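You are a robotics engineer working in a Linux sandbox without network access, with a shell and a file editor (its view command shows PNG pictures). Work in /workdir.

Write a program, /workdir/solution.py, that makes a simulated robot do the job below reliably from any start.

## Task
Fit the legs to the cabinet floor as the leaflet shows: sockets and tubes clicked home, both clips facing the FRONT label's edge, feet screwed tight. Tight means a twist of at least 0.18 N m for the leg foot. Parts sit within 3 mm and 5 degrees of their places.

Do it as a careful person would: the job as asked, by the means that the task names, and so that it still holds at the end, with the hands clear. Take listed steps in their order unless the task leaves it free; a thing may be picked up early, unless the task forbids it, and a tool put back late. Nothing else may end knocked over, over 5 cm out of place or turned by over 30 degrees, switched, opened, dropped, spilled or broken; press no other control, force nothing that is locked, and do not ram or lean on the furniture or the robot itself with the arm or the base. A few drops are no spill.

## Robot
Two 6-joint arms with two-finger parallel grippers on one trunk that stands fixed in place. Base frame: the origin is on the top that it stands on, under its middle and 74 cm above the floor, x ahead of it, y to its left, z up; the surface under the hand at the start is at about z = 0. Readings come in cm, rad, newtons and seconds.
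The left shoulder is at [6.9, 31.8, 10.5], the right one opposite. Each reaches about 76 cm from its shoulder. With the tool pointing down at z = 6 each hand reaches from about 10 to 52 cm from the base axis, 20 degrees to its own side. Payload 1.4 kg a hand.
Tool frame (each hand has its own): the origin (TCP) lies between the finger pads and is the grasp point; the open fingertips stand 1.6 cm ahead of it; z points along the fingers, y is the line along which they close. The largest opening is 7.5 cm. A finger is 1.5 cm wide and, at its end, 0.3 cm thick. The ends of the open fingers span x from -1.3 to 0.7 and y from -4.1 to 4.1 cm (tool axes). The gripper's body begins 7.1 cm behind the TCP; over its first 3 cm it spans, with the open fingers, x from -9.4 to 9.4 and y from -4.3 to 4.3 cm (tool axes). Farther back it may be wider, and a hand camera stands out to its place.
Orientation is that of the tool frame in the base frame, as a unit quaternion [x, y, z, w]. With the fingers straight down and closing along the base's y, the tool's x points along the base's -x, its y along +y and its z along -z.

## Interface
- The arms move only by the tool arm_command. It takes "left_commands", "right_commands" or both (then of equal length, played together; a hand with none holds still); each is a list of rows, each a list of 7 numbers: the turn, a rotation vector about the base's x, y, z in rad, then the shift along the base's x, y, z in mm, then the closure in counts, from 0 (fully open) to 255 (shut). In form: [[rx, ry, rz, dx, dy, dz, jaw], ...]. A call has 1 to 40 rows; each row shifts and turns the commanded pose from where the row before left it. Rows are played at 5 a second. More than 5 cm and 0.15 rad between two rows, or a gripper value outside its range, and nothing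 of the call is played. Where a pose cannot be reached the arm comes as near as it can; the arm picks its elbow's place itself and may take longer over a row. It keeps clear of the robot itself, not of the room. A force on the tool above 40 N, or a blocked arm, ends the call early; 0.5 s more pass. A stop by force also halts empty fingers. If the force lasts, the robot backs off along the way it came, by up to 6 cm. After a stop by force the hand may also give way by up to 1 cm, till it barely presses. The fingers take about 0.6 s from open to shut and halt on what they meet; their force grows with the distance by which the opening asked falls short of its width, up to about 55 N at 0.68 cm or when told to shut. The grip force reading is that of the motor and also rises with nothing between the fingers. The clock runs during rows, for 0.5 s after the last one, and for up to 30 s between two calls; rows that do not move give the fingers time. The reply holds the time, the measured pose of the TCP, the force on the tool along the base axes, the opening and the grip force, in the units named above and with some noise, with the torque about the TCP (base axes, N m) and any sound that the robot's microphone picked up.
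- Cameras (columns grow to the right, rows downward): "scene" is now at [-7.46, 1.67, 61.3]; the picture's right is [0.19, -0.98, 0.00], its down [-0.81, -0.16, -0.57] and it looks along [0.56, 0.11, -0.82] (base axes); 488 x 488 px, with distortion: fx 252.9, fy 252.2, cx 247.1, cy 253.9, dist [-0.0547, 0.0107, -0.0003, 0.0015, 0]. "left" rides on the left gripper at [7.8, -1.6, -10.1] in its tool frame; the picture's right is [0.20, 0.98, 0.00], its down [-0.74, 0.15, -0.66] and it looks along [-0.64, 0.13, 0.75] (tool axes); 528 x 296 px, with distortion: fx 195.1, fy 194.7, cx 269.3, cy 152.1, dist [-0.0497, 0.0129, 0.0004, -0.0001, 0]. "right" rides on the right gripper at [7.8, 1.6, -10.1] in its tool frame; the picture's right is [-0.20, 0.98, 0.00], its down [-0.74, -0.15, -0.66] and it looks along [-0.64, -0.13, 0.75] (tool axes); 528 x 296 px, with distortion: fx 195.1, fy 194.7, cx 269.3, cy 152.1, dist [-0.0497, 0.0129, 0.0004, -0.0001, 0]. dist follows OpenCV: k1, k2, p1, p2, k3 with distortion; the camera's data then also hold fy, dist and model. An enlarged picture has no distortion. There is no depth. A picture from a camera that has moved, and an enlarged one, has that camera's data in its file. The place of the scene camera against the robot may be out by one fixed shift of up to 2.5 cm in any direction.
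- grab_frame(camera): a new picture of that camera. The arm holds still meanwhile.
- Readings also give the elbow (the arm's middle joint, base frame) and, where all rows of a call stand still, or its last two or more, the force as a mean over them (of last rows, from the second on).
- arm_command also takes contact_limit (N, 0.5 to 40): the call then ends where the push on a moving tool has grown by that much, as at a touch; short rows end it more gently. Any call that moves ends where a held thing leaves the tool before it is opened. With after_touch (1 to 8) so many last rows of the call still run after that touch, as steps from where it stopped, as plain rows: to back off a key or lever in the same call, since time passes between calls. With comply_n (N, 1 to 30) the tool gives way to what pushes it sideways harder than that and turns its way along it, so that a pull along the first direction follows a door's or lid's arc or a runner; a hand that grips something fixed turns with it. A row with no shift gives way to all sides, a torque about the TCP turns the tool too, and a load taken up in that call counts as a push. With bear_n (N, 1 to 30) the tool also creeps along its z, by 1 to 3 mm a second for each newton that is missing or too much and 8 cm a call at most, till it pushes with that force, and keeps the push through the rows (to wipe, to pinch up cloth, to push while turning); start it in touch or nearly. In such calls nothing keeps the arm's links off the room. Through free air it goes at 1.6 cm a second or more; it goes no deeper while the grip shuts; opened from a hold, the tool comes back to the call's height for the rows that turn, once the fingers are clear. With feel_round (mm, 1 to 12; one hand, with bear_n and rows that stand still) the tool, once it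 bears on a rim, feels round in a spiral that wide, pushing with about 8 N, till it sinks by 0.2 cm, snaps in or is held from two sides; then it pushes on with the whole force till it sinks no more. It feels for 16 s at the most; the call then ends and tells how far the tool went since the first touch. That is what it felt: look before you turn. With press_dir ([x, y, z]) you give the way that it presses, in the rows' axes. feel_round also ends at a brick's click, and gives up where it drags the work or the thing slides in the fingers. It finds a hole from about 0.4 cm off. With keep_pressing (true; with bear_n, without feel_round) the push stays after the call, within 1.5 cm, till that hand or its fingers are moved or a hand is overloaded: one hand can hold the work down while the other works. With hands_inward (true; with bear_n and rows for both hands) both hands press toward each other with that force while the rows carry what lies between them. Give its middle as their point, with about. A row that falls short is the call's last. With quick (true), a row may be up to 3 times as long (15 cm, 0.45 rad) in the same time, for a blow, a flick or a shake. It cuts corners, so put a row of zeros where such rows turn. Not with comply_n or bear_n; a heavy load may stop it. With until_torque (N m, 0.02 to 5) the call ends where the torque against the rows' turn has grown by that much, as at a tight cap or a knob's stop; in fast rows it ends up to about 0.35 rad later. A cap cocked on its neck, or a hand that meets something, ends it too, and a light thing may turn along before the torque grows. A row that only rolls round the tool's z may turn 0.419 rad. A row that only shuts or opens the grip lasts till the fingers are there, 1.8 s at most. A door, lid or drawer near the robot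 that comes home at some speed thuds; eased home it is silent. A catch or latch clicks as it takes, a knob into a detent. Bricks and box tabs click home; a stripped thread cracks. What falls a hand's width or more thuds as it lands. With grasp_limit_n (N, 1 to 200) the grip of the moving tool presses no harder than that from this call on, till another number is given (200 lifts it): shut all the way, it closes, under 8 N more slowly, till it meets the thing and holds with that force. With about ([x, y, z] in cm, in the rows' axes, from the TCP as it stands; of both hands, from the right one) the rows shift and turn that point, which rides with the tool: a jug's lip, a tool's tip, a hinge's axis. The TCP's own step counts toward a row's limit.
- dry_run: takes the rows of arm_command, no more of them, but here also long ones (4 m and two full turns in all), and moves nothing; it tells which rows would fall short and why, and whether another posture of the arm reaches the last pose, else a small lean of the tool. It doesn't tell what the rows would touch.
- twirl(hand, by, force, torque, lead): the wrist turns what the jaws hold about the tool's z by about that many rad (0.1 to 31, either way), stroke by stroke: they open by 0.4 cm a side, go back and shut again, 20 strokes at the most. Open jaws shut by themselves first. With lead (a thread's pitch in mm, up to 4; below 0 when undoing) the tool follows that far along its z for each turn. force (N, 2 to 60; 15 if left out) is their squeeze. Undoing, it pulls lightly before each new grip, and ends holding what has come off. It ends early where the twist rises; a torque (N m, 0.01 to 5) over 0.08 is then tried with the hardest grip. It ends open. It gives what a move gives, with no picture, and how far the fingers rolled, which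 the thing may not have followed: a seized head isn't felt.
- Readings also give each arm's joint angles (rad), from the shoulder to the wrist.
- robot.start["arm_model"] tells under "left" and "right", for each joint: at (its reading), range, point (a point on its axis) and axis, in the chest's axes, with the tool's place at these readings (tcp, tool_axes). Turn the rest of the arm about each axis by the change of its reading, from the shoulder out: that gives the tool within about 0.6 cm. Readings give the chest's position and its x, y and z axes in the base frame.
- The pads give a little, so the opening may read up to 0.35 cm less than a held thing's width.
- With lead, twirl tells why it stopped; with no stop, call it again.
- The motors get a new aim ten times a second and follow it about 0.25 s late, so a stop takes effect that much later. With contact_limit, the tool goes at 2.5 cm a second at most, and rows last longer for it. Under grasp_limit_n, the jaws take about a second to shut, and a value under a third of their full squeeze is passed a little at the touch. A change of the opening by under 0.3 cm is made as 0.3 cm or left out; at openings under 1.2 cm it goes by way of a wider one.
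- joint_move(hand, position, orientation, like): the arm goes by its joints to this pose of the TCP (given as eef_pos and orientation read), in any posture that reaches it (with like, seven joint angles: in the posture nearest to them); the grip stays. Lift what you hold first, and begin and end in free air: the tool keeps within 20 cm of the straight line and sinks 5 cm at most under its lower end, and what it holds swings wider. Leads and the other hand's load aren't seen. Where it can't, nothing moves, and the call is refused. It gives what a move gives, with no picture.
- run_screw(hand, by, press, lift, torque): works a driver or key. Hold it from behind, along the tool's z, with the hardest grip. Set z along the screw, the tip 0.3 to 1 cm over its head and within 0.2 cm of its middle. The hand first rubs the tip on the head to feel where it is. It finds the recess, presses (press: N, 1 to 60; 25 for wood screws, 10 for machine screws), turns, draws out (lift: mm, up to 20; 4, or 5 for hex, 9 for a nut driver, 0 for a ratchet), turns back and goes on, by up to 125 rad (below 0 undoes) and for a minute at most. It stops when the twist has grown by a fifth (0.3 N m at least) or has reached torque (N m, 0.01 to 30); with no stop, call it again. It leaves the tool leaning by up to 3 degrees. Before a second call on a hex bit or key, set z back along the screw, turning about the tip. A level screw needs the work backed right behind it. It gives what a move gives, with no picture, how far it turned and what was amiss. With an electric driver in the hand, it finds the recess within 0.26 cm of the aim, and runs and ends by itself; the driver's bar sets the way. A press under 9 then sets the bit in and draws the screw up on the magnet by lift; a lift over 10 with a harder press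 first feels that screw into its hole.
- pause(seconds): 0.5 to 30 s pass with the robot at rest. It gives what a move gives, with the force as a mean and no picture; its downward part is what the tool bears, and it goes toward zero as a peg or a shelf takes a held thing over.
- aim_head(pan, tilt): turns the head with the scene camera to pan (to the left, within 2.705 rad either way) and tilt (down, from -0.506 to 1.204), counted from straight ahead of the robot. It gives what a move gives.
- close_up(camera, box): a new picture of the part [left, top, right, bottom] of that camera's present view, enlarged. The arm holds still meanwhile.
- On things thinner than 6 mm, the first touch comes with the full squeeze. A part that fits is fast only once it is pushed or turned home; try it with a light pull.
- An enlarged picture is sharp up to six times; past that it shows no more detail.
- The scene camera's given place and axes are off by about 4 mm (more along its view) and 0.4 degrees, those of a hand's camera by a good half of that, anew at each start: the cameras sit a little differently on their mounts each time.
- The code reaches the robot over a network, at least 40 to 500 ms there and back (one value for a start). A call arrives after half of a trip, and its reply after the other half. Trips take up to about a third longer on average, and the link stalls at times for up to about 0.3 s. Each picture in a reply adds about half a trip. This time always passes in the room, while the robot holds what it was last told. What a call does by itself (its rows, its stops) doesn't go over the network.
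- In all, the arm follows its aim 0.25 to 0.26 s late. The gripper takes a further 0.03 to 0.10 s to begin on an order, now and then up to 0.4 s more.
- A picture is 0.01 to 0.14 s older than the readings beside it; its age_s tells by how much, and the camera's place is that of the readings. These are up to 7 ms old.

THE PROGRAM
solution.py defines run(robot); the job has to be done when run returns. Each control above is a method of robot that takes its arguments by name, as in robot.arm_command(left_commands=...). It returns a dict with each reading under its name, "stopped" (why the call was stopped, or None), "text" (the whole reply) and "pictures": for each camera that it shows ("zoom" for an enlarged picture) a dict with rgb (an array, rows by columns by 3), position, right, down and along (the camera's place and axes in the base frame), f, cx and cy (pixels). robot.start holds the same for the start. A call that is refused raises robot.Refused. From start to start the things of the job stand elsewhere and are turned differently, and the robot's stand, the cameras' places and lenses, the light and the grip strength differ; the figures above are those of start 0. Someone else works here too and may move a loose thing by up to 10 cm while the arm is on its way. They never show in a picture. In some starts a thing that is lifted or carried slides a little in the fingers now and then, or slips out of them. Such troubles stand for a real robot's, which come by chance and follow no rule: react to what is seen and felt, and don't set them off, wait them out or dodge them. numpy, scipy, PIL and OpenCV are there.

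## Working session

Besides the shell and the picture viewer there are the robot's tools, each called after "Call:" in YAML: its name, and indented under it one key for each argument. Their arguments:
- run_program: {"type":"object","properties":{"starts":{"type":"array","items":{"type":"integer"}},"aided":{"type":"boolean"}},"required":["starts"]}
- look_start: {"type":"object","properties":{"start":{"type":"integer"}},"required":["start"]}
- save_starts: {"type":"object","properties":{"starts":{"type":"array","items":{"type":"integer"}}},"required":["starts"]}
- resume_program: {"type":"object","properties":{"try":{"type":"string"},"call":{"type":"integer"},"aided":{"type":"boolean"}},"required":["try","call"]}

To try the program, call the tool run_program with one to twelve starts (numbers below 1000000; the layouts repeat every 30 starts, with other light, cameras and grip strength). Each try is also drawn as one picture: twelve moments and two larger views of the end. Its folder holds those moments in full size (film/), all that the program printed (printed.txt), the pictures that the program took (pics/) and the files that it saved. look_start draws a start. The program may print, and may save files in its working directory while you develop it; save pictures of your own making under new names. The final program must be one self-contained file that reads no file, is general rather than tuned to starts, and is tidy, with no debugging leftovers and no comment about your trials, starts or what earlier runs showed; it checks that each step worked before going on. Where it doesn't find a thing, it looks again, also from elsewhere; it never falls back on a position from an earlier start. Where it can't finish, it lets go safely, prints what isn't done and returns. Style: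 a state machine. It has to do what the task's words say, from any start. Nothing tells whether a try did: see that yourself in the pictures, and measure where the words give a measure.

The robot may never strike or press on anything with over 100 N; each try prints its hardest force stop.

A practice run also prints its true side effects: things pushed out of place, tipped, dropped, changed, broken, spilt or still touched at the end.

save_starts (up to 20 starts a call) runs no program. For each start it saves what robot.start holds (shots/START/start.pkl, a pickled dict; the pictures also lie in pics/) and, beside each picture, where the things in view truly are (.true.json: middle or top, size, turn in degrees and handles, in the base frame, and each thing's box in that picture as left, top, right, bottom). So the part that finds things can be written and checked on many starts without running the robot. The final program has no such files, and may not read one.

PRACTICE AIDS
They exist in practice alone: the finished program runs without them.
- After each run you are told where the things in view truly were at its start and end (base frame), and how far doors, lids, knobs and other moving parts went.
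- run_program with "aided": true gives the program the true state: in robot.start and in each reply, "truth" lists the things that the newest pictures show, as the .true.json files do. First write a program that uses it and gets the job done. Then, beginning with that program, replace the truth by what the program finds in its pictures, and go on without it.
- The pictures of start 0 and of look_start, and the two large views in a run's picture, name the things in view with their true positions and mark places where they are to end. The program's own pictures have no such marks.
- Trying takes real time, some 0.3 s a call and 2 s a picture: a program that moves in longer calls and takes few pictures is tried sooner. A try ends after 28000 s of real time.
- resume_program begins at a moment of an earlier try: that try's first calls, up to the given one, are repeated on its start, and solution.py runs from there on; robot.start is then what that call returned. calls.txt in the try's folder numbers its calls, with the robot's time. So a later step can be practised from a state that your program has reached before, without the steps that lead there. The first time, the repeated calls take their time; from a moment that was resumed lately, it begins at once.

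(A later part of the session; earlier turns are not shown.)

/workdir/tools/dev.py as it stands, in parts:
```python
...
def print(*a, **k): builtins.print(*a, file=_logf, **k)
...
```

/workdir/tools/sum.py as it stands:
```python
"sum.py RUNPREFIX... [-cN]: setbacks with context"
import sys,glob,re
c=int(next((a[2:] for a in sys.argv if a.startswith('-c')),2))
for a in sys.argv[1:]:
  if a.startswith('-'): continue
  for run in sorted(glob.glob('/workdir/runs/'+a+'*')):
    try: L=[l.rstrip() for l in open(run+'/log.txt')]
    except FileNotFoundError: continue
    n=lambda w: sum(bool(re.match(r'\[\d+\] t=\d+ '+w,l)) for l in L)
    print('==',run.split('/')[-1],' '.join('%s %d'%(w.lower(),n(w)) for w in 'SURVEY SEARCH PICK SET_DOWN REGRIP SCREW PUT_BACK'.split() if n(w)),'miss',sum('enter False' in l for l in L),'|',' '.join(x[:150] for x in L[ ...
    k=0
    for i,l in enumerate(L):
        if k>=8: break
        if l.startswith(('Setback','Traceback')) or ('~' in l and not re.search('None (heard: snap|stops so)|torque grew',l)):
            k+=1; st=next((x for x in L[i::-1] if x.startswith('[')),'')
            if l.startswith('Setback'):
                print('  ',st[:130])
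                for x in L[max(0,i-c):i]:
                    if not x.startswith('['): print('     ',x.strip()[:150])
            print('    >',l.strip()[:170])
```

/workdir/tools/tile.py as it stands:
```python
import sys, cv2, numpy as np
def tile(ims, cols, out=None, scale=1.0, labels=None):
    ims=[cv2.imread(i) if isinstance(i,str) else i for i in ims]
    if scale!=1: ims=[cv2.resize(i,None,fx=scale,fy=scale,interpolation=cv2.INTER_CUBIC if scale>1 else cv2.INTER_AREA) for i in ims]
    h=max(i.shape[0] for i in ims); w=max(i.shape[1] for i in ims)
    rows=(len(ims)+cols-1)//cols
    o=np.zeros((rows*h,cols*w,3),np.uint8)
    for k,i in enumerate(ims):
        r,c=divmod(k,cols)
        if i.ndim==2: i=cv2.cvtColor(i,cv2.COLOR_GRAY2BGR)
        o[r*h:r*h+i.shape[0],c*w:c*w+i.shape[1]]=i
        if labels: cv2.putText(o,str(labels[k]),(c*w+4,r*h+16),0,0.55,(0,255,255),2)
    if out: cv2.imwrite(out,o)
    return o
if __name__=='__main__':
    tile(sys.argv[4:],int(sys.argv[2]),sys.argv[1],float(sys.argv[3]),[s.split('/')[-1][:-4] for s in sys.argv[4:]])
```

Call:
run_program:
  starts: [120,123,124,125,129,130,132,133,134,135,136,137]
  aided: true

```text
start 120: the program ran to its end; ended at 1032 s after 587 calls; force stops 0; side effects: none; picture: runs/051_start120/film.png
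truly, at the start (base frame, cm): cabinet floor middle [32.0, 21.0, 1.1], turned -90.0 degrees; toe kick clip middle [51.9, 47.6, 0.9], turned -55.0 degrees; toe kick clip middle [54.1, 59.2, 0.9], turned 138.0 degrees; leg socket middle [19.4, 50.9, 1.9], turned 71.0 degrees; leg tube middle [14.5, 5.3, 2.1], turned 108.0 degrees; leg foot middle [26.4, -33.5, 2.3], turned 7.0 degrees; leg socket middle [27.1, 64.6, 1.9], turned -88.0 degrees; leg tube middle [32.5, -7.3, 4.4], turned -105.0 degrees; leg foot middle [11.2, -13.7, 2.3], turned 25.0 degrees; leg socket middle [32.8, 47.3, 1.9], turned -88.0 degrees; leg tube middle [39.4, -4.9, 4.4], turned -99.0 degrees; leg foot middle [53.2, -10.2, 2.3], turned 92.0 degrees; leg socket middle [30.7, 55.7, 1.9], turned -69.0 degrees; leg tube middle [45.8, -4.8, 4.4], turned -89.0 degrees; leg foot middle [54.5, -21.9, 2.3], turned 148.0 degrees; foot holder middle [34.5, -18.5, 1.1], turned -90.0 degrees
truly, at the end (base frame, cm): cabinet floor middle [31.9, 21.0, 1.1], turned -90.0 degrees; toe kick clip middle [23.7, 6.5, 7.7], turned -90.0 degrees; toe kick clip middle [23.7, 35.5, 7.7], turned -90.0 degrees; leg socket middle [24.4, 35.5, 3.0], turned 73.0 degrees; leg tube middle [39.9, 6.5, 6.8], turned 150.0 degrees; leg foot middle [24.4, 6.5, 10.9], turned 81.0 degrees; leg socket middle [39.9, 6.5, 3.0], turned -178.0 degrees; leg tube middle [39.9, 35.5, 6.8], turned -15.0 degrees; leg foot middle [24.4, 35.5, 10.9], turned 130.0 degrees; leg socket middle [39.9, 35.5, 3.0], turned -59.0 degrees; leg tube middle [24.4, 35.5, 6.8], turned 5.0 degrees; leg foot middle [39.9, 35.5, 10.9], turned 137.0 degrees; leg socket middle [24.4, 6.5, 3.0], turned -114.0 degrees; leg tube middle [24.4, 6.5, 6.8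], turned -104.0 degrees; leg foot middle [39.9, 6.5, 10.9], turned 177.0 degrees; polishing cloth middle [12.6, -70.1, 0.0], its own corners [[-4.0, -55.4, 0.1], [-2.1, -85.6, 0.1], [28.2, -84.3, 0.1], [26.3, -54.1, 0.1]], 100% lying open
t=1027 setbacks 0 fast 14

start 123: the program ran to its end; ended at 995 s after 592 calls; force stops 0; side effects: none; picture: runs/051_start123/film.png
truly, at the start (base frame, cm): cabinet floor middle [32.0, -19.0, 1.1], turned -90.0 degrees; toe kick clip middle [44.4, 10.1, 0.9], turned 40.0 degrees; toe kick clip middle [53.9, 18.0, 0.9], turned -170.0 degrees; leg socket middle [18.5, 8.4, 1.9], turned -102.0 degrees; leg tube middle [24.8, -45.8, 4.4], turned -86.0 degrees; leg foot middle [10.5, -47.8, 2.3], turned 24.0 degrees; leg socket middle [24.2, 18.6, 1.9], turned -157.0 degrees; leg tube middle [32.6, -44.6, 4.4], turned -97.0 degrees; leg foot middle [50.6, -57.8, 2.3], turned 69.0 degrees; leg socket middle [30.0, 9.1, 1.9], turned -90.0 degrees; leg tube middle [39.0, -45.7, 4.4], turned -87.0 degrees; leg foot middle [22.6, -63.9, 2.3], turned 124.0 degrees; leg socket middle [36.1, 18.7, 1.9], turned -90.0 degrees; leg tube middle [50.8, -45.9, 2.1], turned 100.0 degrees; leg foot middle [50.2, -69.9, 2.3], turned 161.0 degrees; foot holder middle [34.5, -58.5, 1.1], turned -90.0 degrees
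truly, at the end (base frame, cm): cabinet floor middle [31.9, -19.0, 1.1], turned -90.0 degrees; toe kick clip middle [23.7, -33.5, 7.7], turned -90.0 degrees; toe kick clip middle [23.7, -4.5, 7.7], turned -90.0 degrees; leg socket middle [24.4, -33.5, 3.0], turned 151.0 degrees; leg tube middle [39.9, -33.5, 6.8], turned -56.0 degrees; leg foot middle [24.4, -33.5, 10.9], turned 99.0 degrees; leg socket middle [39.9, -4.5, 3.0], turned 66.0 degrees; leg tube middle [24.4, -4.5, 6.8], turned -7.0 degrees; leg foot middle [39.9, -33.5, 10.9], turned 99.0 degrees; leg socket middle [39.9, -33.5, 3.0], turned -149.0 degrees; leg tube middle [24.4, -33.5, 6.8], turned -87.0 degrees; leg foot middle [24.4, -4.5, 10.9], turned -116.0 degrees; leg socket middle [24.4, -4.5, 3.0], turned -136.0 degrees; leg tube middle [39.9, -4.5, 6.8], turned -168.0 degrees; leg foot middle [39.9, -4.5, 10.9], turned -125.0 degrees; foot holder middle [34.5, -58.5, 1.1], turned -90.0 degrees
t=990 setbacks 0 fast 14

start 124: the program ran to its end; ended at 1086 s after 623 calls; force stops 0; side effects: none; picture: runs/051_start124/film.png
truly, at the start (base frame, cm): cabinet floor middle [32.0, -19.0, 1.1], turned -90.0 degrees; toe kick clip middle [50.2, 9.2, 0.9], turned -54.0 degrees; toe kick clip middle [43.3, 19.6, 0.9], turned -168.0 degrees; leg socket middle [21.3, 10.0, 1.9], turned -82.0 degrees; leg tube middle [21.8, -45.5, 2.1], turned 116.0 degrees; leg foot middle [16.7, -57.5, 2.3], turned -114.0 degrees; leg socket middle [25.1, 21.9, 1.9], turned -91.0 degrees; leg tube middle [30.9, -45.1, 4.4], turned -86.0 degrees; leg foot middle [50.8, -56.9, 2.3], turned 10.0 degrees; leg socket middle [34.3, 9.8, 1.9], turned 99.0 degrees; leg tube middle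 [39.0, -45.6, 4.4], turned -77.0 degrees; leg foot middle [12.4, -68.4, 2.3], turned -75.0 degrees; leg socket middle [33.1, 21.8, 1.9], turned 102.0 degrees; leg tube middle [47.8, -46.0, 2.1], turned -170.0 degrees; leg foot middle [39.9, -73.6, 2.3], turned -50.0 degrees; foot holder middle [34.5, -58.5, 1.1], turned -90.0 degrees
truly, at the end (base frame, cm): cabinet floor middle [31.9, -19.0, 1.1], turned -90.0 degrees; toe kick clip middle [23.6, -4.5, 7.7], turned -90.0 degrees; toe kick clip middle [23.7, -33.5, 7.7], turned -90.0 degrees; leg socket middle [39.9, -33.5, 3.0], turned -156.0 degrees; leg tube middle [39.9, -4.5, 6.8], turned 147.0 degrees; leg foot middle [24.4, -4.5, 10.9], turned 6.0 degrees; leg socket middle [39.9, -4.5, 3.0], turned 133.0 degrees; leg tube middle [24.4, -4.5, 6.8], turned 4.0 degrees; leg foot middle [39.9, -33.5, 10.9], turned 40.0 degrees; leg socket middle [24.4, -33.5, 3.0], turned -142.0 degrees; leg tube middle [39.9, -33.5, 6.8], turned -63.0 degrees; leg foot middle [24.4, -33.5, 10.9], turned -15.0 degrees; leg socket middle [24.4, -4.5, 3.0], turned 56.0 degrees; leg tube middle [24.4, -33.5, 6.8], turned -144.0 degrees; leg foot middle [39.9, -4.5, 10.9], turned 38.0 degrees; foot holder middle [34.5, -58.5, 1.1], turned -90.0 degrees
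t=1081 setbacks 0 fast 14

start 125: the program ran to its end; ended at 962 s after 588 calls; force stops 0; side effects: none; picture: runs/051_start125/film.png
truly, at the start (base frame, cm): cabinet floor middle [32.0, -19.0, 1.1], turned -90.0 degrees; toe kick clip middle [44.4, 11.4, 0.9], turned -35.0 degrees; toe kick clip middle [49.3, 21.2, 0.9], turned -65.0 degrees; leg socket middle [24.5, 7.8, 1.9], turned -97.0 degrees; leg tube middle [16.8, -45.4, 4.4], turned -101.0 degrees; leg foot middle [58.0, -46.1, 2.3], turned -97.0 degrees; leg socket middle [14.8, 14.1, 1.9], turned -83.0 degrees; leg tube middle [31.5, -45.7, 4.4], turned -94.0 degrees; leg foot middle [9.6, -54.9, 2.3], turned -157.0 degrees; leg socket middle [35.0, 10.9, 1.9], turned -96.0 degrees; leg tube middle [38.6, -46.8, 2.1], turned 137.0 degrees; leg foot middle [18.7, -71.5, 2.3], turned 71.0 degrees; leg socket middle [24.2, 20.3, 1.9], turned -76.0 degrees; leg tube middle [47.0, -48.3, 4.4], turned -75.0 degrees; leg foot middle [50.5, -66.8, 2.3], turned -150.0 degrees; foot holder middle [34.5, -58.5, 1.1], turned -90.0 degrees
truly, at the end (base frame, cm): cabinet floor middle [31.9, -19.0, 1.1], turned -90.0 degrees; toe kick clip middle [23.7, -33.4, 7.7], turned -90.0 degrees; toe kick clip middle [23.7, -4.4, 7.7], turned -90.0 degrees; leg socket middle [24.4, -33.5, 3.0], turned 159.0 degrees; leg tube middle [24.4, -4.5, 6.8], turned 6.0 degrees; leg foot middle [24.4, -4.5, 10.9], turned -22.0 degrees; leg socket middle [39.9, -33.5, 3.0], turned -158.0 degrees; leg tube middle [39.9, -33.5, 6.8], turned -63.0 degrees; leg foot middle [39.9, -33.5, 10.9], turned -81.0 degrees; leg socket middle [24.4, -4.5, 3.0], turned -125.0 degrees; leg tube middle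 [39.9, -4.5, 6.8], turned -163.0 degrees; leg foot middle [24.4, -33.5, 10.9], turned 131.0 degrees; leg socket middle [39.9, -4.5, 3.0], turned 150.0 degrees; leg tube middle [24.4, -33.5, 6.8], turned -105.0 degrees; leg foot middle [39.9, -4.5, 10.9], turned -73.0 degrees; foot holder middle [34.5, -58.5, 1.1], turned -90.0 degrees
t=958 setbacks 0 fast 14

start 129: the program ran to its end; ended at 1146 s after 605 calls; force stops 0; side effects: none; picture: runs/051_start129/film.png
truly, at the start (base frame, cm): cabinet floor middle [32.0, -14.0, 1.1], turned -90.0 degrees; toe kick clip middle [45.4, 14.1, 0.9], turned -55.0 degrees; toe kick clip middle [55.6, 19.0, 0.9], turned -125.0 degrees; leg socket middle [22.3, 13.8, 1.9], turned -121.0 degrees; leg tube middle [26.2, -41.9, 4.4], turned -90.0 degrees; leg socket middle [24.2, 29.7, 1.9], turned -121.0 degrees; leg tube middle [32.3, -41.4, 4.4], turned -94.0 degrees; leg foot middle [26.6, -57.7, 3.3], turned -98.0 degrees; leg socket middle [34.7, 14.8, 1.9], turned -12.0 degrees; leg tube middle [39.0, -40.8, 4.4], turned -90.0 degrees; leg foot middle [45.8, -62.1, 2.3], turned 55.0 degrees; leg socket middle [33.9, 28.3, 1.9], turned 70.0 degrees; leg tube middle [49.4, -40.4, 4.4], turned -81.0 degrees; leg foot middle [45.2, -51.7, 2.3], turned 66.0 degrees; foot holder middle [31.6, -53.9, 1.1], turned -98.0 degrees; leg leaflet middle [58.8, -12.8, 13.3], turned -92.0 degrees
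truly, at the end (base frame, cm): cabinet floor middle [31.9, -14.0, 1.1], turned -90.0 degrees; toe kick clip middle [23.7, 0.6, 7.7], turned -90.0 degrees; toe kick clip middle [23.6, -28.5, 7.7], turned -90.0 degrees; leg socket middle [39.9, -28.5, 3.0], turned 178.0 degrees; leg tube middle [24.4, 0.5, 6.8], turned -1.0 degrees; leg foot middle [39.9, 0.5, 10.9], turned 135.0 degrees; leg socket middle [24.4, 0.5, 3.0], turned 133.0 degrees; leg tube middle [39.9, -28.5, 6.8], turned -65.0 degrees; leg foot middle [24.4, -28.5, 10.9], turned -38.0 degrees; leg socket middle [24.4, -28.5, 3.0], turned 136.0 degrees; leg tube middle [24.4, -28.5, 6.8], turned -92.0 degrees; leg foot middle [24.4, 0.5, 10.9], turned 159.0 degrees; leg socket middle [39.9, 0.5, 3.0], turned 23.0 degrees; leg tube middle [39.9, 0.5, 6.8], turned 7.0 degrees; leg foot middle [39.9, -28.5, 10.9], turned 95.0 degrees; foot holder middle [31.6, -53.9, 1.1], turned -98.0 degrees
t=1139 setbacks 0 fast 14

start 130: the program ran to its end; ended at 1257 s after 726 calls; force stops 0; side effects: none; picture: runs/051_start130/film.png
truly, at the start (base frame, cm): cabinet floor middle [32.0, -9.0, 1.1], turned -90.0 degrees; toe kick clip middle [54.1, 17.5, 0.9], turned -164.0 degrees; toe kick clip middle [45.5, 20.9, 0.9], turned -107.0 degrees; leg socket middle [20.8, 19.1, 1.9], turned -77.0 degrees; leg tube middle [25.0, -36.2, 4.4], turned -89.0 degrees; leg foot middle [13.5, -20.0, 2.0], turned 30.0 degrees; leg socket middle [24.7, 32.1, 1.9], turned -67.0 degrees; leg tube middle [31.4, -36.7, 4.4], turned -103.0 degrees; leg foot middle [13.9, -42.4, 2.3], turned -116.0 degrees; leg socket middle [32.4, 20.4, 1.9], turned 173.0 degrees; leg tube middle [38.6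, -34.2, 2.1], turned 164.0 degrees; leg foot middle [15.6, -54.4, 2.3], turned 24.0 degrees; leg socket middle [37.0, 29.1, 1.9], turned -99.0 degrees; leg tube middle [51.3, -36.9, 2.1], turned -77.0 degrees; leg foot middle [54.4, -49.1, 2.3], turned 11.0 degrees; foot holder middle [34.5, -48.5, 1.1], turned -90.0 degrees
truly, at the end (base frame, cm): cabinet floor middle [31.9, -9.0, 1.1], turned -90.0 degrees; toe kick clip middle [23.7, 5.6, 7.7], turned -90.0 degrees; toe kick clip middle [23.7, -23.5, 7.7], turned -89.0 degrees; leg socket middle [24.4, -23.5, 3.0], turned 177.0 degrees; leg tube middle [24.4, -23.5, 6.8], turned -73.0 degrees; leg foot middle [39.9, 5.5, 10.9], turned 52.0 degrees; leg socket middle [24.4, 5.5, 3.0], turned -96.0 degrees; leg tube middle [39.9, -23.5, 6.8], turned -71.0 degrees; leg foot middle [39.9, -23.5, 10.9], turned -55.0 degrees; leg socket middle [39.9, -23.5, 3.0], turned 130.0 degrees; leg tube middle [39.9, 5.5, 6.8], turned 169.0 degrees; leg foot middle [24.4, -23.5, 10.9], turned -174.0 degrees; leg socket middle [39.9, 5.5, 3.0], turned -128.0 degrees; leg tube middle [24.4, 5.5, 6.8], turned -28.0 degrees; leg foot middle [24.4, 5.5, 10.9], turned 87.0 degrees; foot holder middle [34.5, -48.5, 1.1], turned -90.0 degrees
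t=1253 setbacks 1 fast 14

start 132: the program ran to its end; ended at 2459 s after 1102 calls; force stops 0; side effects: none; picture: runs/051_start132/film.png
truly, at the start (base frame, cm): cabinet floor middle [32.0, 21.0, 1.1], turned -90.0 degrees; toe kick clip middle [56.3, 48.0, 0.9], turned 109.0 degrees; toe kick clip middle [45.9, 62.2, 0.9], turned -130.0 degrees; leg socket middle [25.9, 48.2, 1.9], turned -93.0 degrees; leg tube middle [25.6, -5.8, 2.1], turned 28.0 degrees; leg foot middle [36.8, -32.3, 2.3], turned 102.0 degrees; leg socket middle [16.3, 51.6, 1.9], turned -66.0 degrees; leg tube middle [33.1, -6.7, 4.4], turned -87.0 degrees; leg foot middle [54.1, -16.6, 2.3], turned -56.0 degrees; leg socket middle [33.6, 48.8, 1.9], turned -91.0 degrees; leg tube middle [39.1, -6.1, 4.4], turned -89.0 degrees; leg foot middle [9.9, -1.4, 2.3], turned -124.0 degrees; leg socket middle [22.6, 60.2, 1.9], turned -97.0 degrees; leg tube middle [51.1, -6.3, 4.4], turned -107.0 degrees; leg foot middle [13.4, -17.2, 2.3], turned 13.0 degrees; foot holder middle [34.5, -18.5, 1.1], turned -90.0 degrees
truly, at the end (base frame, cm): cabinet floor middle [32.0, 21.0, 1.1], turned -90.0 degrees; toe kick clip middle [54.6, 45.2, 0.9], turned 131.0 degrees; toe kick clip middle [23.7, 35.5, 7.7], turned -90.0 degrees; leg socket middle [24.5, 35.5, 3.0], turned -77.0 degrees; leg tube middle [40.0, 6.5, 6.8], turned 104.0 degrees; leg foot middle [36.8, -32.3, 2.3], turned 102.0 degrees; leg socket middle [40.0, 35.5, 3.0], turned -155.0 degrees; leg tube middle [40.0, 35.5, 6.8], turned 3.0 degrees; leg foot middle [54.1, -16.6, 2.3], turned -56.0 degrees; leg socket middle [24.5, 6.5, 3.0], turned -120.0 degrees; leg tube middle [24.5, 35.5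, 6.8], turned 31.0 degrees; leg foot middle [9.9, -1.4, 2.3], turned -124.0 degrees; leg socket middle [40.0, 6.5, 3.0], turned 173.0 degrees; leg tube middle [24.5, 6.5, 6.8], turned -44.0 degrees; leg foot middle [13.4, -17.2, 2.3], turned 13.0 degrees; polishing cloth middle [12.6, -70.1, 0.0], its own corners [[-4.0, -55.4, 0.1], [-2.1, -85.6, 0.1], [28.2, -84.3, 0.1], [26.3, -54.1, 0.1]], 100% lying open
t=2459 setbacks 17 fast 9

start 133: the program ran to its end; ended at 1089 s after 645 calls; force stops 0; side effects: none; picture: runs/051_start133/film.png
truly, at the start (base frame, cm): cabinet floor middle [32.0, 21.0, 1.1], turned -90.0 degrees; toe kick clip middle [42.7, 48.8, 0.9], turned -70.0 degrees; toe kick clip middle [43.4, 58.6, 0.9], turned -162.0 degrees; leg socket middle [18.0, 49.3, 1.9], turned -121.0 degrees; leg tube middle [14.9, -4.3, 4.4], turned -122.0 degrees; leg foot middle [17.0, -26.4, 2.3], turned -104.0 degrees; leg socket middle [12.4, 58.9, 1.9], turned -87.0 degrees; leg tube middle [26.8, -5.7, 4.4], turned -82.0 degrees; leg foot middle [56.8, -21.2, 2.3], turned -152.0 degrees; leg socket middle [29.5, 49.4, 1.9], turned -99.0 degrees; leg tube middle [33.2, -4.7, 4.4], turned -90.0 degrees; leg foot middle [30.5, -27.5, 2.3], turned -19.0 degrees; leg socket middle [28.4, 59.3, 1.9], turned -97.0 degrees; leg tube middle [52.4, -4.1, 2.1], turned -174.0 degrees; leg foot middle [25.4, -13.7, 2.3], turned -48.0 degrees; foot holder middle [34.5, -18.5, 1.1], turned -90.0 degrees
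truly, at the end (base frame, cm): cabinet floor middle [31.9, 21.0, 1.1], turned -90.0 degrees; toe kick clip middle [23.7, 6.6, 7.7], turned -90.0 degrees; toe kick clip middle [23.7, 35.6, 7.7], turned -89.0 degrees; leg socket middle [39.9, 6.5, 3.0], turned 149.0 degrees; leg tube middle [24.4, 35.5, 6.8], turned -15.0 degrees; leg foot middle [39.9, 6.5, 10.9], turned 109.0 degrees; leg socket middle [39.9, 35.5, 3.0], turned 165.0 degrees; leg tube middle [24.4, 6.5, 6.8], turned -64.0 degrees; leg foot middle [24.4, 6.5, 10.9], turned -92.0 degrees; leg socket middle [24.4, 6.5, 3.0], turned -143.0 degrees; leg tube middle [39.9, 35.5, 6.8], turned -30.0 degrees; leg foot middle [39.9, 35.5, 10.9], turned 56.0 degrees; leg socket middle [24.4, 35.5, 3.0], turned -96.0 degrees; leg tube middle [39.9, 6.5, 6.8], turned -177.0 degrees; leg foot middle [24.4, 35.5, 10.9], turned 13.0 degrees; polishing cloth middle [12.6, -70.1, 0.0], its own corners [[-4.0, -55.4, 0.1], [-2.1, -85.6, 0.1], [28.2, -84.3, 0.1], [26.3, -54.1, 0.1]], 100% lying open
t=1084 setbacks 1 fast 14

start 134: the program ran to its end; ended at 1116 s after 632 calls; force stops 0; side effects: none; picture: runs/051_start134/film.png
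truly, at the start (base frame, cm): cabinet floor middle [32.0, -9.0, 1.1], turned -90.0 degrees; toe kick clip middle [47.4, 19.8, 0.9], turned -49.0 degrees; toe kick clip middle [46.2, 32.0, 0.9], turned -171.0 degrees; leg socket middle [16.5, 20.1, 1.9], turned -82.0 degrees; leg tube middle [20.6, -35.8, 4.4], turned -64.0 degrees; leg foot middle [16.5, -53.1, 2.3], turned 73.0 degrees; leg socket middle [25.0, 30.7, 1.9], turned -172.0 degrees; leg tube middle [31.4, -37.7, 2.1], turned -16.0 degrees; leg foot middle [54.5, -48.1, 2.3], turned -31.0 degrees; leg socket middle [33.1, 19.4, 1.9], turned -83.0 degrees; leg tube middle [39.7, -36.1, 4.4], turned -83.0 degrees; leg foot middle [44.7, -43.8, 2.3], turned 154.0 degrees; leg socket middle [35.5, 31.6, 1.9], turned 120.0 degrees; leg tube middle [46.6, -34.9, 4.4], turned -101.0 degrees; leg foot middle [48.1, -62.0, 2.3], turned -176.0 degrees; foot holder middle [34.5, -48.5, 1.1], turned -90.0 degrees
truly, at the end (base frame, cm): cabinet floor middle [32.0, -9.0, 1.1], turned -90.0 degrees; toe kick clip middle [23.8, -23.4, 7.7], turned -90.0 degrees; toe kick clip middle [23.7, 5.6, 7.7], turned -90.0 degrees; leg socket middle [24.5, -23.5, 3.0], turned -97.0 degrees; leg tube middle [24.4, 5.5, 6.8], turned 27.0 degrees; leg foot middle [24.5, -23.5, 10.9], turned 147.0 degrees; leg socket middle [24.4, 5.5, 3.0], turned 98.0 degrees; leg tube middle [39.9, 5.5, 6.8], turned -42.0 degrees; leg foot middle [24.4, 5.5, 10.9], turned 59.0 degrees; leg socket middle [40.0, -23.5, 3.0], turned -158.0 degrees; leg tube middle [40.0, -23.5, 6.8], turned -53.0 degrees; leg foot middle [40.0, -23.5, 10.9], turned -176.0 degrees; leg socket middle [39.9, 5.5, 3.0], turned 75.0 degrees; leg tube middle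 [24.5, -23.5, 6.8], turned -102.0 degrees; leg foot middle [39.9, 5.5, 10.9], turned -101.0 degrees; foot holder middle [34.5, -48.5, 1.1], turned -90.0 degrees
t=1111 setbacks 1 fast 14

start 135: the program ran to its end; ended at 1146 s after 632 calls; force stops 0; side effects: none; picture: runs/051_start135/film.png
truly, at the start (base frame, cm): cabinet floor middle [32.0, -19.0, 1.1], turned -90.0 degrees; toe kick clip middle [41.9, 10.6, 0.9], turned -68.0 degrees; toe kick clip middle [47.1, 24.6, 0.9], turned -163.0 degrees; leg socket middle [21.7, 11.1, 1.9], turned -113.0 degrees; leg tube middle [24.0, -46.9, 2.1], turned -33.0 degrees; leg foot middle [52.6, -57.4, 2.3], turned 96.0 degrees; leg socket middle [24.3, 21.8, 1.9], turned -89.0 degrees; leg tube middle [33.0, -45.6, 4.4], turned -95.0 degrees; leg foot middle [27.4, -71.5, 2.3], turned -151.0 degrees; leg socket middle [31.9, 10.9, 1.9], turned -105.0 degrees; leg tube middle [39.4, -45.6, 4.4], turned -89.0 degrees; leg foot middle [10.1, -44.4, 2.3], turned 19.0 degrees; leg socket middle [34.3, 20.2, 1.9], turned -76.0 degrees; leg tube middle [47.8, -49.8, 4.4], turned -101.0 degrees; foot holder middle [34.5, -58.5, 1.1], turned -90.0 degrees; leg leaflet middle [60.2, -23.8, 13.3], turned -90.0 degrees
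truly, at the end (base frame, cm): cabinet floor middle [31.9, -19.0, 1.1], turned -90.0 degrees; toe kick clip middle [23.7, -33.5, 7.7], turned -90.0 degrees; toe kick clip middle [23.7, -4.4, 7.7], turned -90.0 degrees; leg socket middle [39.9, -33.5, 3.0], turned -174.0 degrees; leg tube middle [40.0, -4.5, 6.8], turned 66.0 degrees; leg foot middle [40.0, -4.5, 10.9], turned 169.0 degrees; leg socket middle [40.0, -4.5, 3.0], turned 14.0 degrees; leg tube middle [39.9, -33.5, 6.8], turned -66.0 degrees; leg foot middle [24.5, -4.5, 10.9], turned -33.0 degrees; leg socket middle [24.4, -33.5, 3.0], turned -121.0 degrees; leg tube middle [24.5, -4.5, 6.8], turned -15.0 degrees; leg foot middle [39.9, -33.5, 10.9], turned 3.0 degrees; leg socket middle [24.5, -4.5, 3.0], turned -123.0 degrees; leg tube middle [24.4, -33.5, 6.8], turned -133.0 degrees; leg foot middle [24.4, -33.5, 10.9], turned 18.0 degrees; foot holder middle [34.5, -58.5, 1.1], turned -90.0 degrees
t=1141 setbacks 1 fast 14

start 136: the program ran to its end; ended at 1117 s after 662 calls; force stops 0; side effects: none; picture: runs/051_start136/film.png
truly, at the start (base frame, cm): cabinet floor middle [27.0, -19.0, 1.1], turned -90.0 degrees; toe kick clip middle [35.5, 9.9, 0.9], turned -68.0 degrees; toe kick clip middle [49.1, 12.2, 0.9], turned 179.0 degrees; leg socket middle [13.7, 11.6, 1.9], turned -77.0 degrees; leg tube middle [15.8, -45.5, 4.4], turned -110.0 degrees; leg foot middle [51.7, -49.2, 2.3], turned -85.0 degrees; leg socket middle [18.5, 22.4, 1.9], turned -90.0 degrees; leg tube middle [22.9, -46.1, 4.4], turned -94.0 degrees; leg foot middle [17.5, -66.3, 2.3], turned 80.0 degrees; leg socket middle [24.0, 8.2, 1.9], turned -70.0 degrees; leg tube middle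 [32.9, -46.8, 2.1], turned 140.0 degrees; leg foot middle [50.5, -58.5, 2.3], turned 15.0 degrees; leg socket middle [29.7, 18.8, 1.9], turned -108.0 degrees; leg tube middle [41.7, -49.2, 4.4], turned -104.0 degrees; foot holder middle [29.5, -58.5, 1.1], turned -90.0 degrees; leg leaflet middle [54.0, -18.3, 13.3], turned -91.0 degrees
truly, at the end (base frame, cm): cabinet floor middle [26.9, -19.0, 1.1], turned -90.0 degrees; toe kick clip middle [18.6, -33.4, 7.7], turned -90.0 degrees; toe kick clip middle [18.8, -4.4, 7.7], turned -90.0 degrees; leg socket middle [19.4, -33.5, 3.0], turned 163.0 degrees; leg tube middle [34.9, -33.5, 6.8], turned -63.0 degrees; leg foot middle [34.9, -33.5, 10.9], turned -71.0 degrees; leg socket middle [35.0, -4.5, 3.0], turned -106.0 degrees; leg tube middle [19.5, -4.5, 6.8], turned 13.0 degrees; leg foot middle [19.5, -4.5, 10.9], turned -144.0 degrees; leg socket middle [34.9, -33.5, 3.0], turned -146.0 degrees; leg tube middle [19.4, -33.5, 6.8], turned 82.0 degrees; leg foot middle [19.4, -33.5, 10.9], turned 14.0 degrees; leg socket middle [19.5, -4.5, 3.0], turned -153.0 degrees; leg tube middle [35.0, -4.5, 6.8], turned -30.0 degrees; leg foot middle [35.0, -4.5, 10.9], turned 141.0 degrees; foot holder middle [29.5, -58.5, 1.1], turned -90.0 degrees
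t=1112 setbacks 1 fast 14

start 137: the program ran to its end; ended at 1146 s after 648 calls; force stops 0; side effects: none; picture: runs/051_start137/film.png
truly, at the start (base frame, cm): cabinet floor middle [32.0, -19.0, 1.1], turned -90.0 degrees; toe kick clip middle [51.1, 9.0, 0.9], turned -36.0 degrees; toe kick clip middle [44.3, 21.0, 0.9], turned -120.0 degrees; leg socket middle [23.9, 9.7, 1.9], turned -85.0 degrees; leg tube middle [21.2, -48.8, 4.4], turned -92.0 degrees; leg foot middle [55.8, -52.4, 2.3], turned 1.0 degrees; leg socket middle [21.9, 18.3, 1.9], turned -68.0 degrees; leg tube middle [30.3, -45.7, 2.1], turned 80.0 degrees; leg foot middle [15.2, -59.7, 2.3], turned 35.0 degrees; leg socket middle [32.8, 6.8, 1.9], turned -61.0 degrees; leg tube middle [38.8, -45.8, 4.4], turned -62.0 degrees; leg foot middle [22.0, -71.2, 2.3], turned -18.0 degrees; leg socket middle [34.4, 20.4, 1.9], turned 158.0 degrees; leg tube middle [53.9, -44.6, 4.4], turned -90.0 degrees; leg foot middle [39.8, -72.5, 2.3], turned -111.0 degrees; foot holder middle [34.5, -58.5, 1.1], turned -90.0 degrees
truly, at the end (base frame, cm): cabinet floor middle [31.9, -19.0, 1.1], turned -90.0 degrees; toe kick clip middle [23.7, -4.5, 7.7], turned -91.0 degrees; toe kick clip middle [23.8, -33.4, 7.7], turned -92.0 degrees; leg socket middle [24.5, -33.5, 3.0], turned 168.0 degrees; leg tube middle [40.0, -33.5, 6.8], turned -47.0 degrees; leg foot middle [24.5, -33.5, 10.9], turned 0.0 degrees; leg socket middle [39.9, -4.5, 3.0], turned 155.0 degrees; leg tube middle [39.9, -4.5, 6.8], turned -147.0 degrees; leg foot middle [24.4, -4.5, 10.9], turned 169.0 degrees; leg socket middle [40.0, -33.5, 3.0], turned -121.0 degrees; leg tube middle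 [24.5, -33.5, 6.8], turned -63.0 degrees; leg foot middle [40.0, -33.5, 10.9], turned 55.0 degrees; leg socket middle [24.4, -4.5, 3.0], turned 155.0 degrees; leg tube middle [24.4, -4.5, 6.8], turned -1.0 degrees; leg foot middle [39.9, -4.5, 10.9], turned -24.0 degrees; foot holder middle [34.5, -58.5, 1.1], turned -90.0 degrees
t=1141 setbacks 1 fast 14
```

```bash
cd /workdir && python3 tools/sum.py 051 -c2 | cut -c1-200
```

```text
== 051_start120 survey 1 pick 15 set_down 1 regrip 1 screw 4 miss 0 | Done: all four legs are fitted. END t=1027 setbacks 0 cpu 95
== 051_start123 survey 1 pick 16 set_down 2 regrip 1 screw 4 miss 2 | Done: all four legs are fitted. END t=990 setbacks 0 cpu 104
== 051_start124 survey 1 pick 18 set_down 3 regrip 2 screw 4 miss 0 | Done: all four legs are fitted. END t=1081 setbacks 0 cpu 131
== 051_start125 survey 1 pick 15 set_down 1 regrip 1 screw 4 miss 1 | Done: all four legs are fitted. END t=958 setbacks 0 cpu 98
== 051_start129 survey 1 pick 15 set_down 1 screw 4 miss 0 | Done: all four legs are fitted. END t=1139 setbacks 0 cpu 104
== 051_start130 survey 3 pick 17 set_down 2 regrip 3 screw 4 miss 2 | Done: all four legs are fitted. END t=1253 setbacks 1 cpu 249
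   [515] t=831 PICK right the back right foot at [ 16.2 -54.1   2.3] tilt 0 grasp 20 w5.2 tool 20 stand None
      part m0.16 n260 [ 1.3 -1.8 -1.8  0.1 -0.7 -0. ] (11) f085
    > Setback: the foot is no longer at [ 16.2 -54.1   2.3]
== 051_start132 survey 18 search 129 pick 12 set_down 1 regrip 2 miss 0 | Not done: the front right clip, the back left foot, the front left foot, the back right foot, the front right foot. END t=2459
    > ~ 241 361.9 arm_command stopped in row 5 (right hand): the held thing left the tool; the commanded pose is now the measured one stopped in row 5 (right hand): the held th
   [233] t=344 PICK right the front right tube at [51.3 -6.1  4.4] tilt 0 grasp 28 w3.4 tool 28 stand None
      grip F[0.0, -2.0, 4.2] M[-0.08, 0.16, -0.1] w3.22
      ~ 241 361.9 arm_command stopped in row 5 (right hand): the held thing left the tool; the commanded pose is now the measured one stopped in row 5 (righ
    > Setback: the right arm was stopped: stopped in row 5 (right hand): the held thing left the tool; the commanded pose is now the measured one
   [351] t=522 SHIFT
      settle [-0.8 -1.4 -3.7 -0.1  0.4 -0. ]
      settle [-0.8 -1.4  0.3 -0.1  0.4 -0. ]
    > Setback: the left hand closed beside the clip
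   [384] t=560 SHIFT
      [('clip', 55.0, 45.4, 0, 0.78), ('foot', 13.6, -17.0, 0, 0.77), ('foot', 10.2, -1.2, 0, 0.7), ('foot', 54.3, -16.4, 0, 0.68), ('foot', 36.9, -32.0, 0,
    > Setback: no hand can take the clip at [55.  45.4  0.9]
   [439] t=734 SEARCH
      board [32.33 21.22  2.  ] -0.0 leaflet [51.26 21.75  0.  ] holder [ 34.78 -18.12   2.2 ]
      [('foot', 13.6, -17.0, 0, 0.76), ('foot', 10.2, -1.2, 0, 0.7), ('foot', 54.2, -16.4, 0, 0.69), ('foot', 36.9, -32.0, 0, 0.66)] cpu 2.8
    > Setback: no clip is in sight
   [470] t=776 SHIFT
      [('clip', 54.9, 45.4, 0, 0.77), ('foot', 13.6, -17.0, 0, 0.76), ('foot', 10.2, -1.2, 0, 0.69), ('foot', 36.9, -32.0, 0, 0.68), ('foot', 54.2, -16.4, 0
    > Setback: no hand can take the clip at [54.9 45.4  0.9]
   [517] t=918 SEARCH
      [('foot', 13.6, -17.0, 0, 0.75), ('foot', 10.2, -1.2, 0, 0.71), ('foot', 54.3, -16.4, 0, 0.68), ('foot', 36.9, -32.0, 0, 0.65)] cpu 5.7
    > Setback: there is no free way for the left arm
   [579] t=1102 SEARCH
      [('foot', 13.6, -17.0, 0, 0.76), ('foot', 10.2, -1.2, 0, 0.71), ('foot', 36.9, -32.0, 0, 0.66), ('foot', 54.2, -16.4, 0, 0.66)] cpu 5.8
    > Setback: there is no free way for the left arm
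== 051_start133 survey 2 pick 17 set_down 2 regrip 1 screw 4 miss 0 | Done: all four legs are fitted. END t=1084 setbacks 1 cpu 119
   [446] t=711 PICK right the back right foot at [ 16.3 -26.2   2.3] tilt 0 grasp 28 w5.2 tool 28 stand None
      part m0.10 n232 [-0.2 -2.   3.4 -1.6 -2.7  0. ] (11) f077
    > Setback: the foot is no longer at [ 16.3 -26.2   2.3]
== 051_start134 survey 2 pick 16 set_down 1 regrip 2 screw 4 miss 0 | Done: all four legs are fitted. END t=1111 setbacks 1 cpu 121
   [404] t=663 PICK right the front left foot at [ 54.4 -48.2   2.3] tilt 0 grasp 28 w5.2 tool 28 stand None
      settle [ 0.4  0.1 -1.3  0.   0.3 -0.1]
      settle [ 8.8 -3.5 10.6 -0.9 -1.7 -0.1]
    > Setback: the right hand did not get down to the foot
== 051_start135 survey 2 pick 16 set_down 1 regrip 1 screw 4 miss 0 | Done: all four legs are fitted. END t=1141 setbacks 1 cpu 149
   [110] t=179 PICK right the back right socket at [22.4 10.7  1.8] tilt 0 grasp 10 w4.3 tool 10 stand None
      settle [-0.6 -0.5 -0.5  0.   0.1  0.2]
      settle [-0.1  0.1 -1.6  0.2 -0.1 -0. ]
    > Setback: the right hand closed to 5.54 cm, not to 4.3 cm
== 051_start136 survey 2 pick 19 set_down 2 regrip 1 screw 4 miss 0 | Done: all four legs are fitted. END t=1112 setbacks 1 cpu 127
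    > ~ resync after follow 14 366 [ 0.   -0.04  0.04 -0.01 -0.   -0.  ]
   [492] t=806 PICK right the back right foot at [ 52.4 -49.3   2.3] tilt 0 grasp 20 w5.2 tool 20 stand None
      settle [-0.7 -1.   2.9  0.   0.2  0.2]
      settle [ 2.7 -0.5  5.6 -0.3 -0.4  0. ]
    > Setback: the right hand did not get down to the foot
== 051_start137 survey 2 pick 18 set_down 2 regrip 1 screw 4 miss 0 | Done: all four legs are fitted. END t=1141 setbacks 1 cpu 139
   [206] t=337 PICK right the front left tube at [ 51.8 -45.1   4.4] tilt 0 grasp 28 w3.4 tool 28 stand None
      settle [-0.2  0.  -3.   0.2  0.5 -0.2]
      settle [ 1.  -0.5  6.3 -0.4 -0.7 -0. ]
    > Setback: the right hand did not get down to the tube
```

```bash
cd /workdir/runs && for r in 134:404 136:492 137:206 135:110; do s=${r%:*}; n=${r#*:}; echo == $s; grep -B7 -A13 "^\[$n\] t=.* PICK" 051_start$s/log.txt | cut -c1-230 | grep -v "^ *\(bear\|exert\)" | tail -16; done
```

```text
== 134
     site m0.76 n951 [ 0.6  0.4 -1.3  0.   0.3 -0.2] (1) f067 o0.92/212
     seated m0.82 n356 [-0.2 -0.  -0.1  0.1  0.1  0. ] (3) f068
[404] t=663 PICK right the front left foot at [ 54.4 -48.2   2.3] tilt 0 grasp 28 w5.2 tool 28 stand None
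     part m0.81 n296 [ 5.5 -3.1  1.7 -0.6 -0.1  0. ] (1) f069
     settle [ 0.4  0.1 -1.3  0.   0.3 -0.1]
     settle [ 8.8 -3.5 10.6 -0.9 -1.7 -0.1]
Setback: the right hand did not get down to the foot
[412] t=681 RECOVER 
      truth [('floor', 32.0, -9.0, 1.1, 0), ('socket', 24.5, -23.5, 3.0, 0), ('tube', 24.5, 5.5, 6.8, 0), ('foot', 16.5, -53.1, 2.3, 0), ('tube', 40.0, 5.5, 6.8, 0), ('foot', 54.5, -48.1, 2.3, 0), ('socket', 40.0, -23.5, 3.0, 0), 
[414] t=684 SURVEY 
[440] t=706 TAKE_STOCK 
     board [32.22 -9.2   2.  ] -0.003 leaflet [50.71 -9.25 -0.  ] holder [ 34.63 -48.52   2.2 ]
      [('foot', 16.5, -52.9, 0, 0.64), ('foot', 54.4, -48.2, 0, 0.63), ('foot', 44.7, -43.9, 0, 0.62)] cpu 17.2
[440] t=706 PICK right the front left foot at [ 54.4 -48.2   2.3] tilt 0 grasp 28 w5.2 tool 28 stand None
     part m0.82 n292 [ 2.4 -8.2  1.1 -0.9  0.2  0. ] (1) f070
     settle [-0.1 -0.  -2.1 -0.   0.1  0.1]
== 136
     site m0.78 n1061 [ 1.9  1.6  3.5  0.4  0.4 -0.1] (1) f085 o0.94/194
     seated m0.75 n355 [ 0.3  0.2 -1.1 -0.1  0.4 -0. ] (3) f086
[492] t=806 PICK right the back right foot at [ 52.4 -49.3   2.3] tilt 0 grasp 20 w5.2 tool 20 stand None
     part m0.78 n311 [ 0.1 -3.5  0.6 -0.7  0.3 -0. ] (1) f087
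     settle [-0.7 -1.   2.9  0.   0.2  0.2]
     settle [ 2.7 -0.5  5.6 -0.3 -0.4  0. ]
Setback: the right hand did not get down to the foot
[498] t=820 RECOVER 
      truth [('floor', 27.0, -19.0, 1.1, 0), ('clip', 18.7, -33.5, 7.7, 0), ('clip', 18.8, -4.5, 7.7, 0), ('socket', 19.5, -33.5, 3.0, 0), ('tube', 35.0, -33.5, 6.8, 0), ('foot', 51.7, -49.2, 2.3, 0), ('socket', 35.0, -4.5, 3.0, 0
[500] t=822 SURVEY 
[526] t=844 TAKE_STOCK 
     board [ 28.18 -19.05   2.  ] -0.009 leaflet [ 45.92 -18.3    0.  ] holder [ 30.56 -58.43   2.2 ]
      [('foot', 52.5, -49.4, 0, 0.66), ('foot', 51.3, -58.6, 0, 0.65)] cpu 15.7
[526] t=844 PICK right the back right foot at [ 52.5 -49.4   2.3] tilt 0 grasp 20 w5.2 tool 20 stand None
     part m0.78 n310 [ 2.2 -0.5  0.2 -0.6  0.  -0. ] (1) f088
     settle [-1.3 -1.7 -2.8  0.1  0.5 -0.2]
== 137
[202] t=331 PRESS 
      ~ 203 332.3 arm_command None heard: snap
[206] t=337 PICK right the front left tube at [ 51.8 -45.1   4.4] tilt 0 grasp 28 w3.4 tool 28 stand None
     part m0.86 n275 [ 6.5  3.5  6.  -0.  -0.4 -0. ] (1) f042
     settle [-0.2  0.  -3.   0.2  0.5 -0.2]
     settle [ 1.  -0.5  6.3 -0.4 -0.7 -0. ]
Setback: the right hand did not get down to the tube
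[212] t=348 RECOVER 
      truth [('floor', 32.0, -19.0, 1.1, 0), ('clip', 51.1, 9.0, 0.9, 0), ('clip', 44.3, 21.0, 0.9, 0), ('socket', 24.5, -33.5, 3.0, 0), ('tube', 21.2, -48.8, 4.4, 0), ('foot', 55.8, -52.4, 2.3, 0), ('socket', 40.0, -4.5, 3.0, 0),
[214] t=352 SURVEY 
[240] t=375 TAKE_STOCK 
     board [ 30.59 -19.18   2.  ] -0.023 leaflet [ 47.74 -20.55   0.  ] holder [ 32.34 -58.61   2.2 ]
      [('clip', 50.6, 8.5, 0, 0.83), ('tube', 19.2, -48.5, 0, 0.82), ('tube', 36.7, -46.0, 0, 0.8), ('clip', 44.1, 20.6, 0, 0.79), ('tube', 51.8, -45.1, 0, 0.73), ('foot', 53.9, -53.0, 0, 0.65), ('foot', 19.3, -70.8, 0, 0.64), ('f
[240] t=375 PICK right the front left tube at [ 51.8 -45.1   4.4] tilt 0 grasp 28 w3.4 tool 28 stand None
     part m0.83 n285 [ 5.3  1.   6.4  0.1 -0.5  0. ] (1) f043
     settle [-0.1 -2.1 -1.9  0.   0.3 -0.2]
== 135
[105] t=172 PRESS 
      ~ 107 174.7 arm_command None heard: snap
[110] t=179 PICK right the back right socket at [22.4 10.7  1.8] tilt 0 grasp 10 w4.3 tool 10 stand None
     part m0.78 n476 [-5.2  6.1  4.8  0.7  0.2 -0. ] (1) f027
     settle [-0.6 -0.5 -0.5  0.   0.1  0.2]
     settle [-0.1  0.1 -1.6  0.2 -0.1 -0. ]
Setback: the right hand closed to 5.54 cm, not to 4.3 cm
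[117] t=197 RECOVER 
      truth [('floor', 32.0, -19.0, 1.1, 0), ('clip', 41.9, 10.6, 0.9, 0), ('clip', 47.1, 24.6, 0.9, 0), ('socket', 21.7, 11.1, 1.9, 0), ('tube', 24.0, -46.9, 2.1, 84), ('foot', 52.6, -57.4, 2.3, 0), ('socket', 40.0, -4.5, 3.0, 0)
[119] t=200 SURVEY 
[145] t=224 TAKE_STOCK 
     board [ 31.72 -19.7    2.  ] -0.023 leaflet [ 50.44 -24.87   0.  ] holder [ 33.51 -59.06   2.2 ]
      [('clip', 42.5, 9.8, 0, 0.81), ('clip', 48.0, 23.6, 0, 0.79), ('tube', 32.1, -46.2, 0, 0.76), ('tube', 46.7, -50.6, 0, 0.74), ('foot', 9.6, -44.4, 0, 0.74), ('tube', 23.2, -47.2, 84, 0.73), ('tube', 38.6, -46.3, 0, 0.72), ('
[145] t=224 PICK right the back right socket at [22.6 10.8  1.8] tilt 0 grasp 10 w4.3 tool 10 stand None
     part m0.75 n491 [-3.2  2.5  4.5  0.4  0.1 -0. ] (1) f028
     settle [-0.   1.4  2.2  0.4  0.  -0.1]
```

```bash
cd /workdir/runs && ls 051_start134 | grep -v "^f[0-9]\|^s0" ; sed -n '404,413p' 051_start134/calls.txt | cut -c1-420
```

```text
calls.txt
drag.txt
film
film.png
log.txt
pics
printed.txt
solution.py
stock0061.pkl
stock0440.pkl
404 665.2 s close_up
405 671.1 s arm_command
406 674.5 s arm_command
407 674.7 s close_up
408 676.9 s arm_command
409 678.0 s arm_command
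410 679.0 s arm_command
411 680.1 s arm_command
412 681.1 s arm_command
413 682.2 s arm_command
```

```bash
cd /workdir && cat tools/lib.py | head -40
```

```text
import glob,os
_src=''.join(open(f).read() for f in sorted(glob.glob('/workdir/src/[a-y]_*.py')))
open('/tmp/libsrc.py','w').write(_src)
exec(compile(_src,'/tmp/libsrc.py','exec'))
import pickle,json,sys,time
np.set_printoptions(precision=3,suppress=True,linewidth=170)
from tile import tile
def readpose(e,h): return Pose(Rotation.from_quat(e['read'][h+'_orientation']).as_matrix(),e['read'][h+'_eef_pos'])
def draw(view,bodies,screens=(),scale=1,gamma=0.7,col=(0,0,255),gap=4,im=None):
    if im is None:
        im=(255*(view.rgb[...,::-1]/255.)**gamma).astype(np.uint8)
        im=cv2.resize(im,None,fx=scale,fy=scale,interpolation=cv2.INTER_CUBIC)
    if bodies:
        p,d=seen_edges(view,bodies,screens,gap)
        for u in (view.project(p)+.5)*scale-.5: im[int(round(u[1])),int(round(u[0]))]=col; im[int(round(u[1])),int(round(u[0]))+1]=col if scale>1 else im[int(round(u[1])),int(round(u[0]))+1]
    return im
def kins():
    d=pickle.load(open('/workdir/shots/1/start.pkl','rb'))
    return {h:Kinematics(d['arm_model'][h],[0,0,10.5]) for h in HANDS}
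def perr(A,B):
    "A relative to B in world axes: mm, deg"
    return np.r_[(A.p-B.p)*10,np.degrees(rotvec(A.R@B.R.T))]
_G=globals()
class _U(pickle.Unpickler):
    def find_class(s,m,n): return _G[n] if n in _G and not m.startswith(('numpy','builtins')) else super().find_class(m,n)
    def persistent_load(s,n): return None if n=='robot' else eval(n,_G)
def unp(pattern):
    return _U(open(sorted(glob.glob('/workdir/runs/'+pattern))[0],'rb')).load()
def crop(view,bodies,screens=(),size=700,r=None,dots=True,gamma=0.6):
    b=bodies[0]; c=view.project(b.middle); r=r or b.shape.radius*view.scale_at(b.middle)*1.05; k=size/2/r
    M=np.array([[k,0,size/2-k*c[0]],[0,k,size/2-k*c[1]]])
    im=cv2.warpAffine((255*(view.rgb[...,::-1]/255.)**gamma).astype(np.uint8),M,(size,size),flags=cv2.INTER_CUBIC)
    if dots:
        p,d=seen_edges(view,bodies,screens,5)
        for u in view.project(p)@M[:,:2].T+M[:,2]: cv2.circle(im,(int(round(u[0])),int(round(u[1]))),1,(0,0,255),-1)
    return im
```

```bash
cd /workdir/runs && python3 - <<'E'
import numpy as np
np.set_printoptions(precision=3,suppress=True,linewidth=200)
for run,q0 in (('051_start134',None),('051_start136',None),('051_start137',None)):
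    D=np.loadtxt(run+'/drag.txt')
    # rows: left,len,jaw, angles6, lastway6, moved6, lag6, err6
    big=[i for i in range(len(D)) if D[i,1]==1 and np.abs(D[i,27:30]).max()>0.02]
    print(run,big)
    i=big[0] if run!='051_start136' else big[-1]
    for j in range(max(0,i-3),i+3):
        d=D[j]; print(j,int(d[0]),int(d[1]),'q',d[3:9],'want',d[9:15][1:4],'moved',d[15:21][1:4],'lag',d[21:27][1:4],'err',d[27:33][1:4])
E
```

```text
051_start134 [162, 165, 201, 242, 243]
159 1 17 q [-1.197  0.695  0.936  0.803  0.263  0.285] want [-0.061  0.263 -0.209] moved [ 0.438 -0.933  0.398] lag [-0.03   0.005 -0.025] err [0.002 0.013 0.007]
160 1 2 q [-1.192  0.756  0.796  0.902  0.267  0.285] want [ 0.083 -0.171  0.114] moved [ 0.061 -0.14   0.099] lag [ 0.037 -0.051  0.029] err [-0.022  0.03  -0.015]
161 1 2 q [-1.195  0.763  0.794  0.904  0.265  0.277] want [ 0.02  -0.018 -0.001] moved [ 0.007 -0.002  0.002] lag [ 0.033 -0.038 -0.   ] err [-0.013  0.016  0.003]
162 1 1 q [-1.195  0.77   0.826  0.871  0.263  0.28 ] want [ 0.006  0.011 -0.024] moved [ 0.007  0.032 -0.033] lag [ 0.032 -0.006 -0.01 ] err [ 0.001  0.021 -0.009]
163 1 1 q [-1.195  0.767  0.833  0.864  0.263  0.28 ] want [-0.005  0.    -0.007] moved [-0.003  0.007 -0.007] lag [-0.031 -0.013 -0.017] err [ 0.002  0.007 -0.   ]
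164 1 1 q [-1.197  0.754  0.871  0.834  0.262  0.28 ] want [-0.009  0.021 -0.021] moved [-0.013  0.038 -0.03 ] lag [-0.027 -0.005 -0.008] err [-0.004  0.018 -0.009]
051_start136 [236]
233 0 6 q [-0.393  0.803  1.015  0.98   0.057  0.115] want [-0.009  0.135 -0.127] moved [-0.01   0.189 -0.173] lag [-0.021  0.022 -0.023] err [ 0.004 -0.011  0.011]
234 0 1 q [-0.391  0.799  1.065  0.935  0.059  0.119] want [-0.003  0.033 -0.034] moved [-0.004  0.05  -0.045] lag [-0.02   0.005 -0.012] err [-0.001  0.017 -0.011]
235 0 1 q [-0.391  0.801  1.058  0.942  0.059  0.121] want [ 0.    -0.015  0.009] moved [ 0.002 -0.007  0.007] lag [-0.022 -0.03   0.018] err [ 0.002  0.008 -0.002]
236 0 1 q [-0.389  0.803  1.022  0.961  0.059  0.121] want [ 0.    -0.012  0.005] moved [ 0.002 -0.036  0.019] lag [-0.024 -0.006  0.005] err [ 0.002 -0.024  0.013]
237 0 5 q [-0.389  0.827  0.772  1.188  0.059  0.124] want [ 0.02  -0.166  0.146] moved [ 0.024 -0.25   0.225] lag [ 0.026 -0.022  0.011] err [-0.006  0.003  0.002]
238 0 12 q [-1.054  0.105  1.09   1.247 -0.003 -0.005] want [-0.149  0.068  0.012] moved [-0.722  0.32   0.058] lag [-0.025  0.022  0.016] err [ 0.005 -0.01  -0.003]
051_start137 []Traceback (most recent call last):
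  File "<stdin>", line 8, in <module>
IndexError: list index out of range
```

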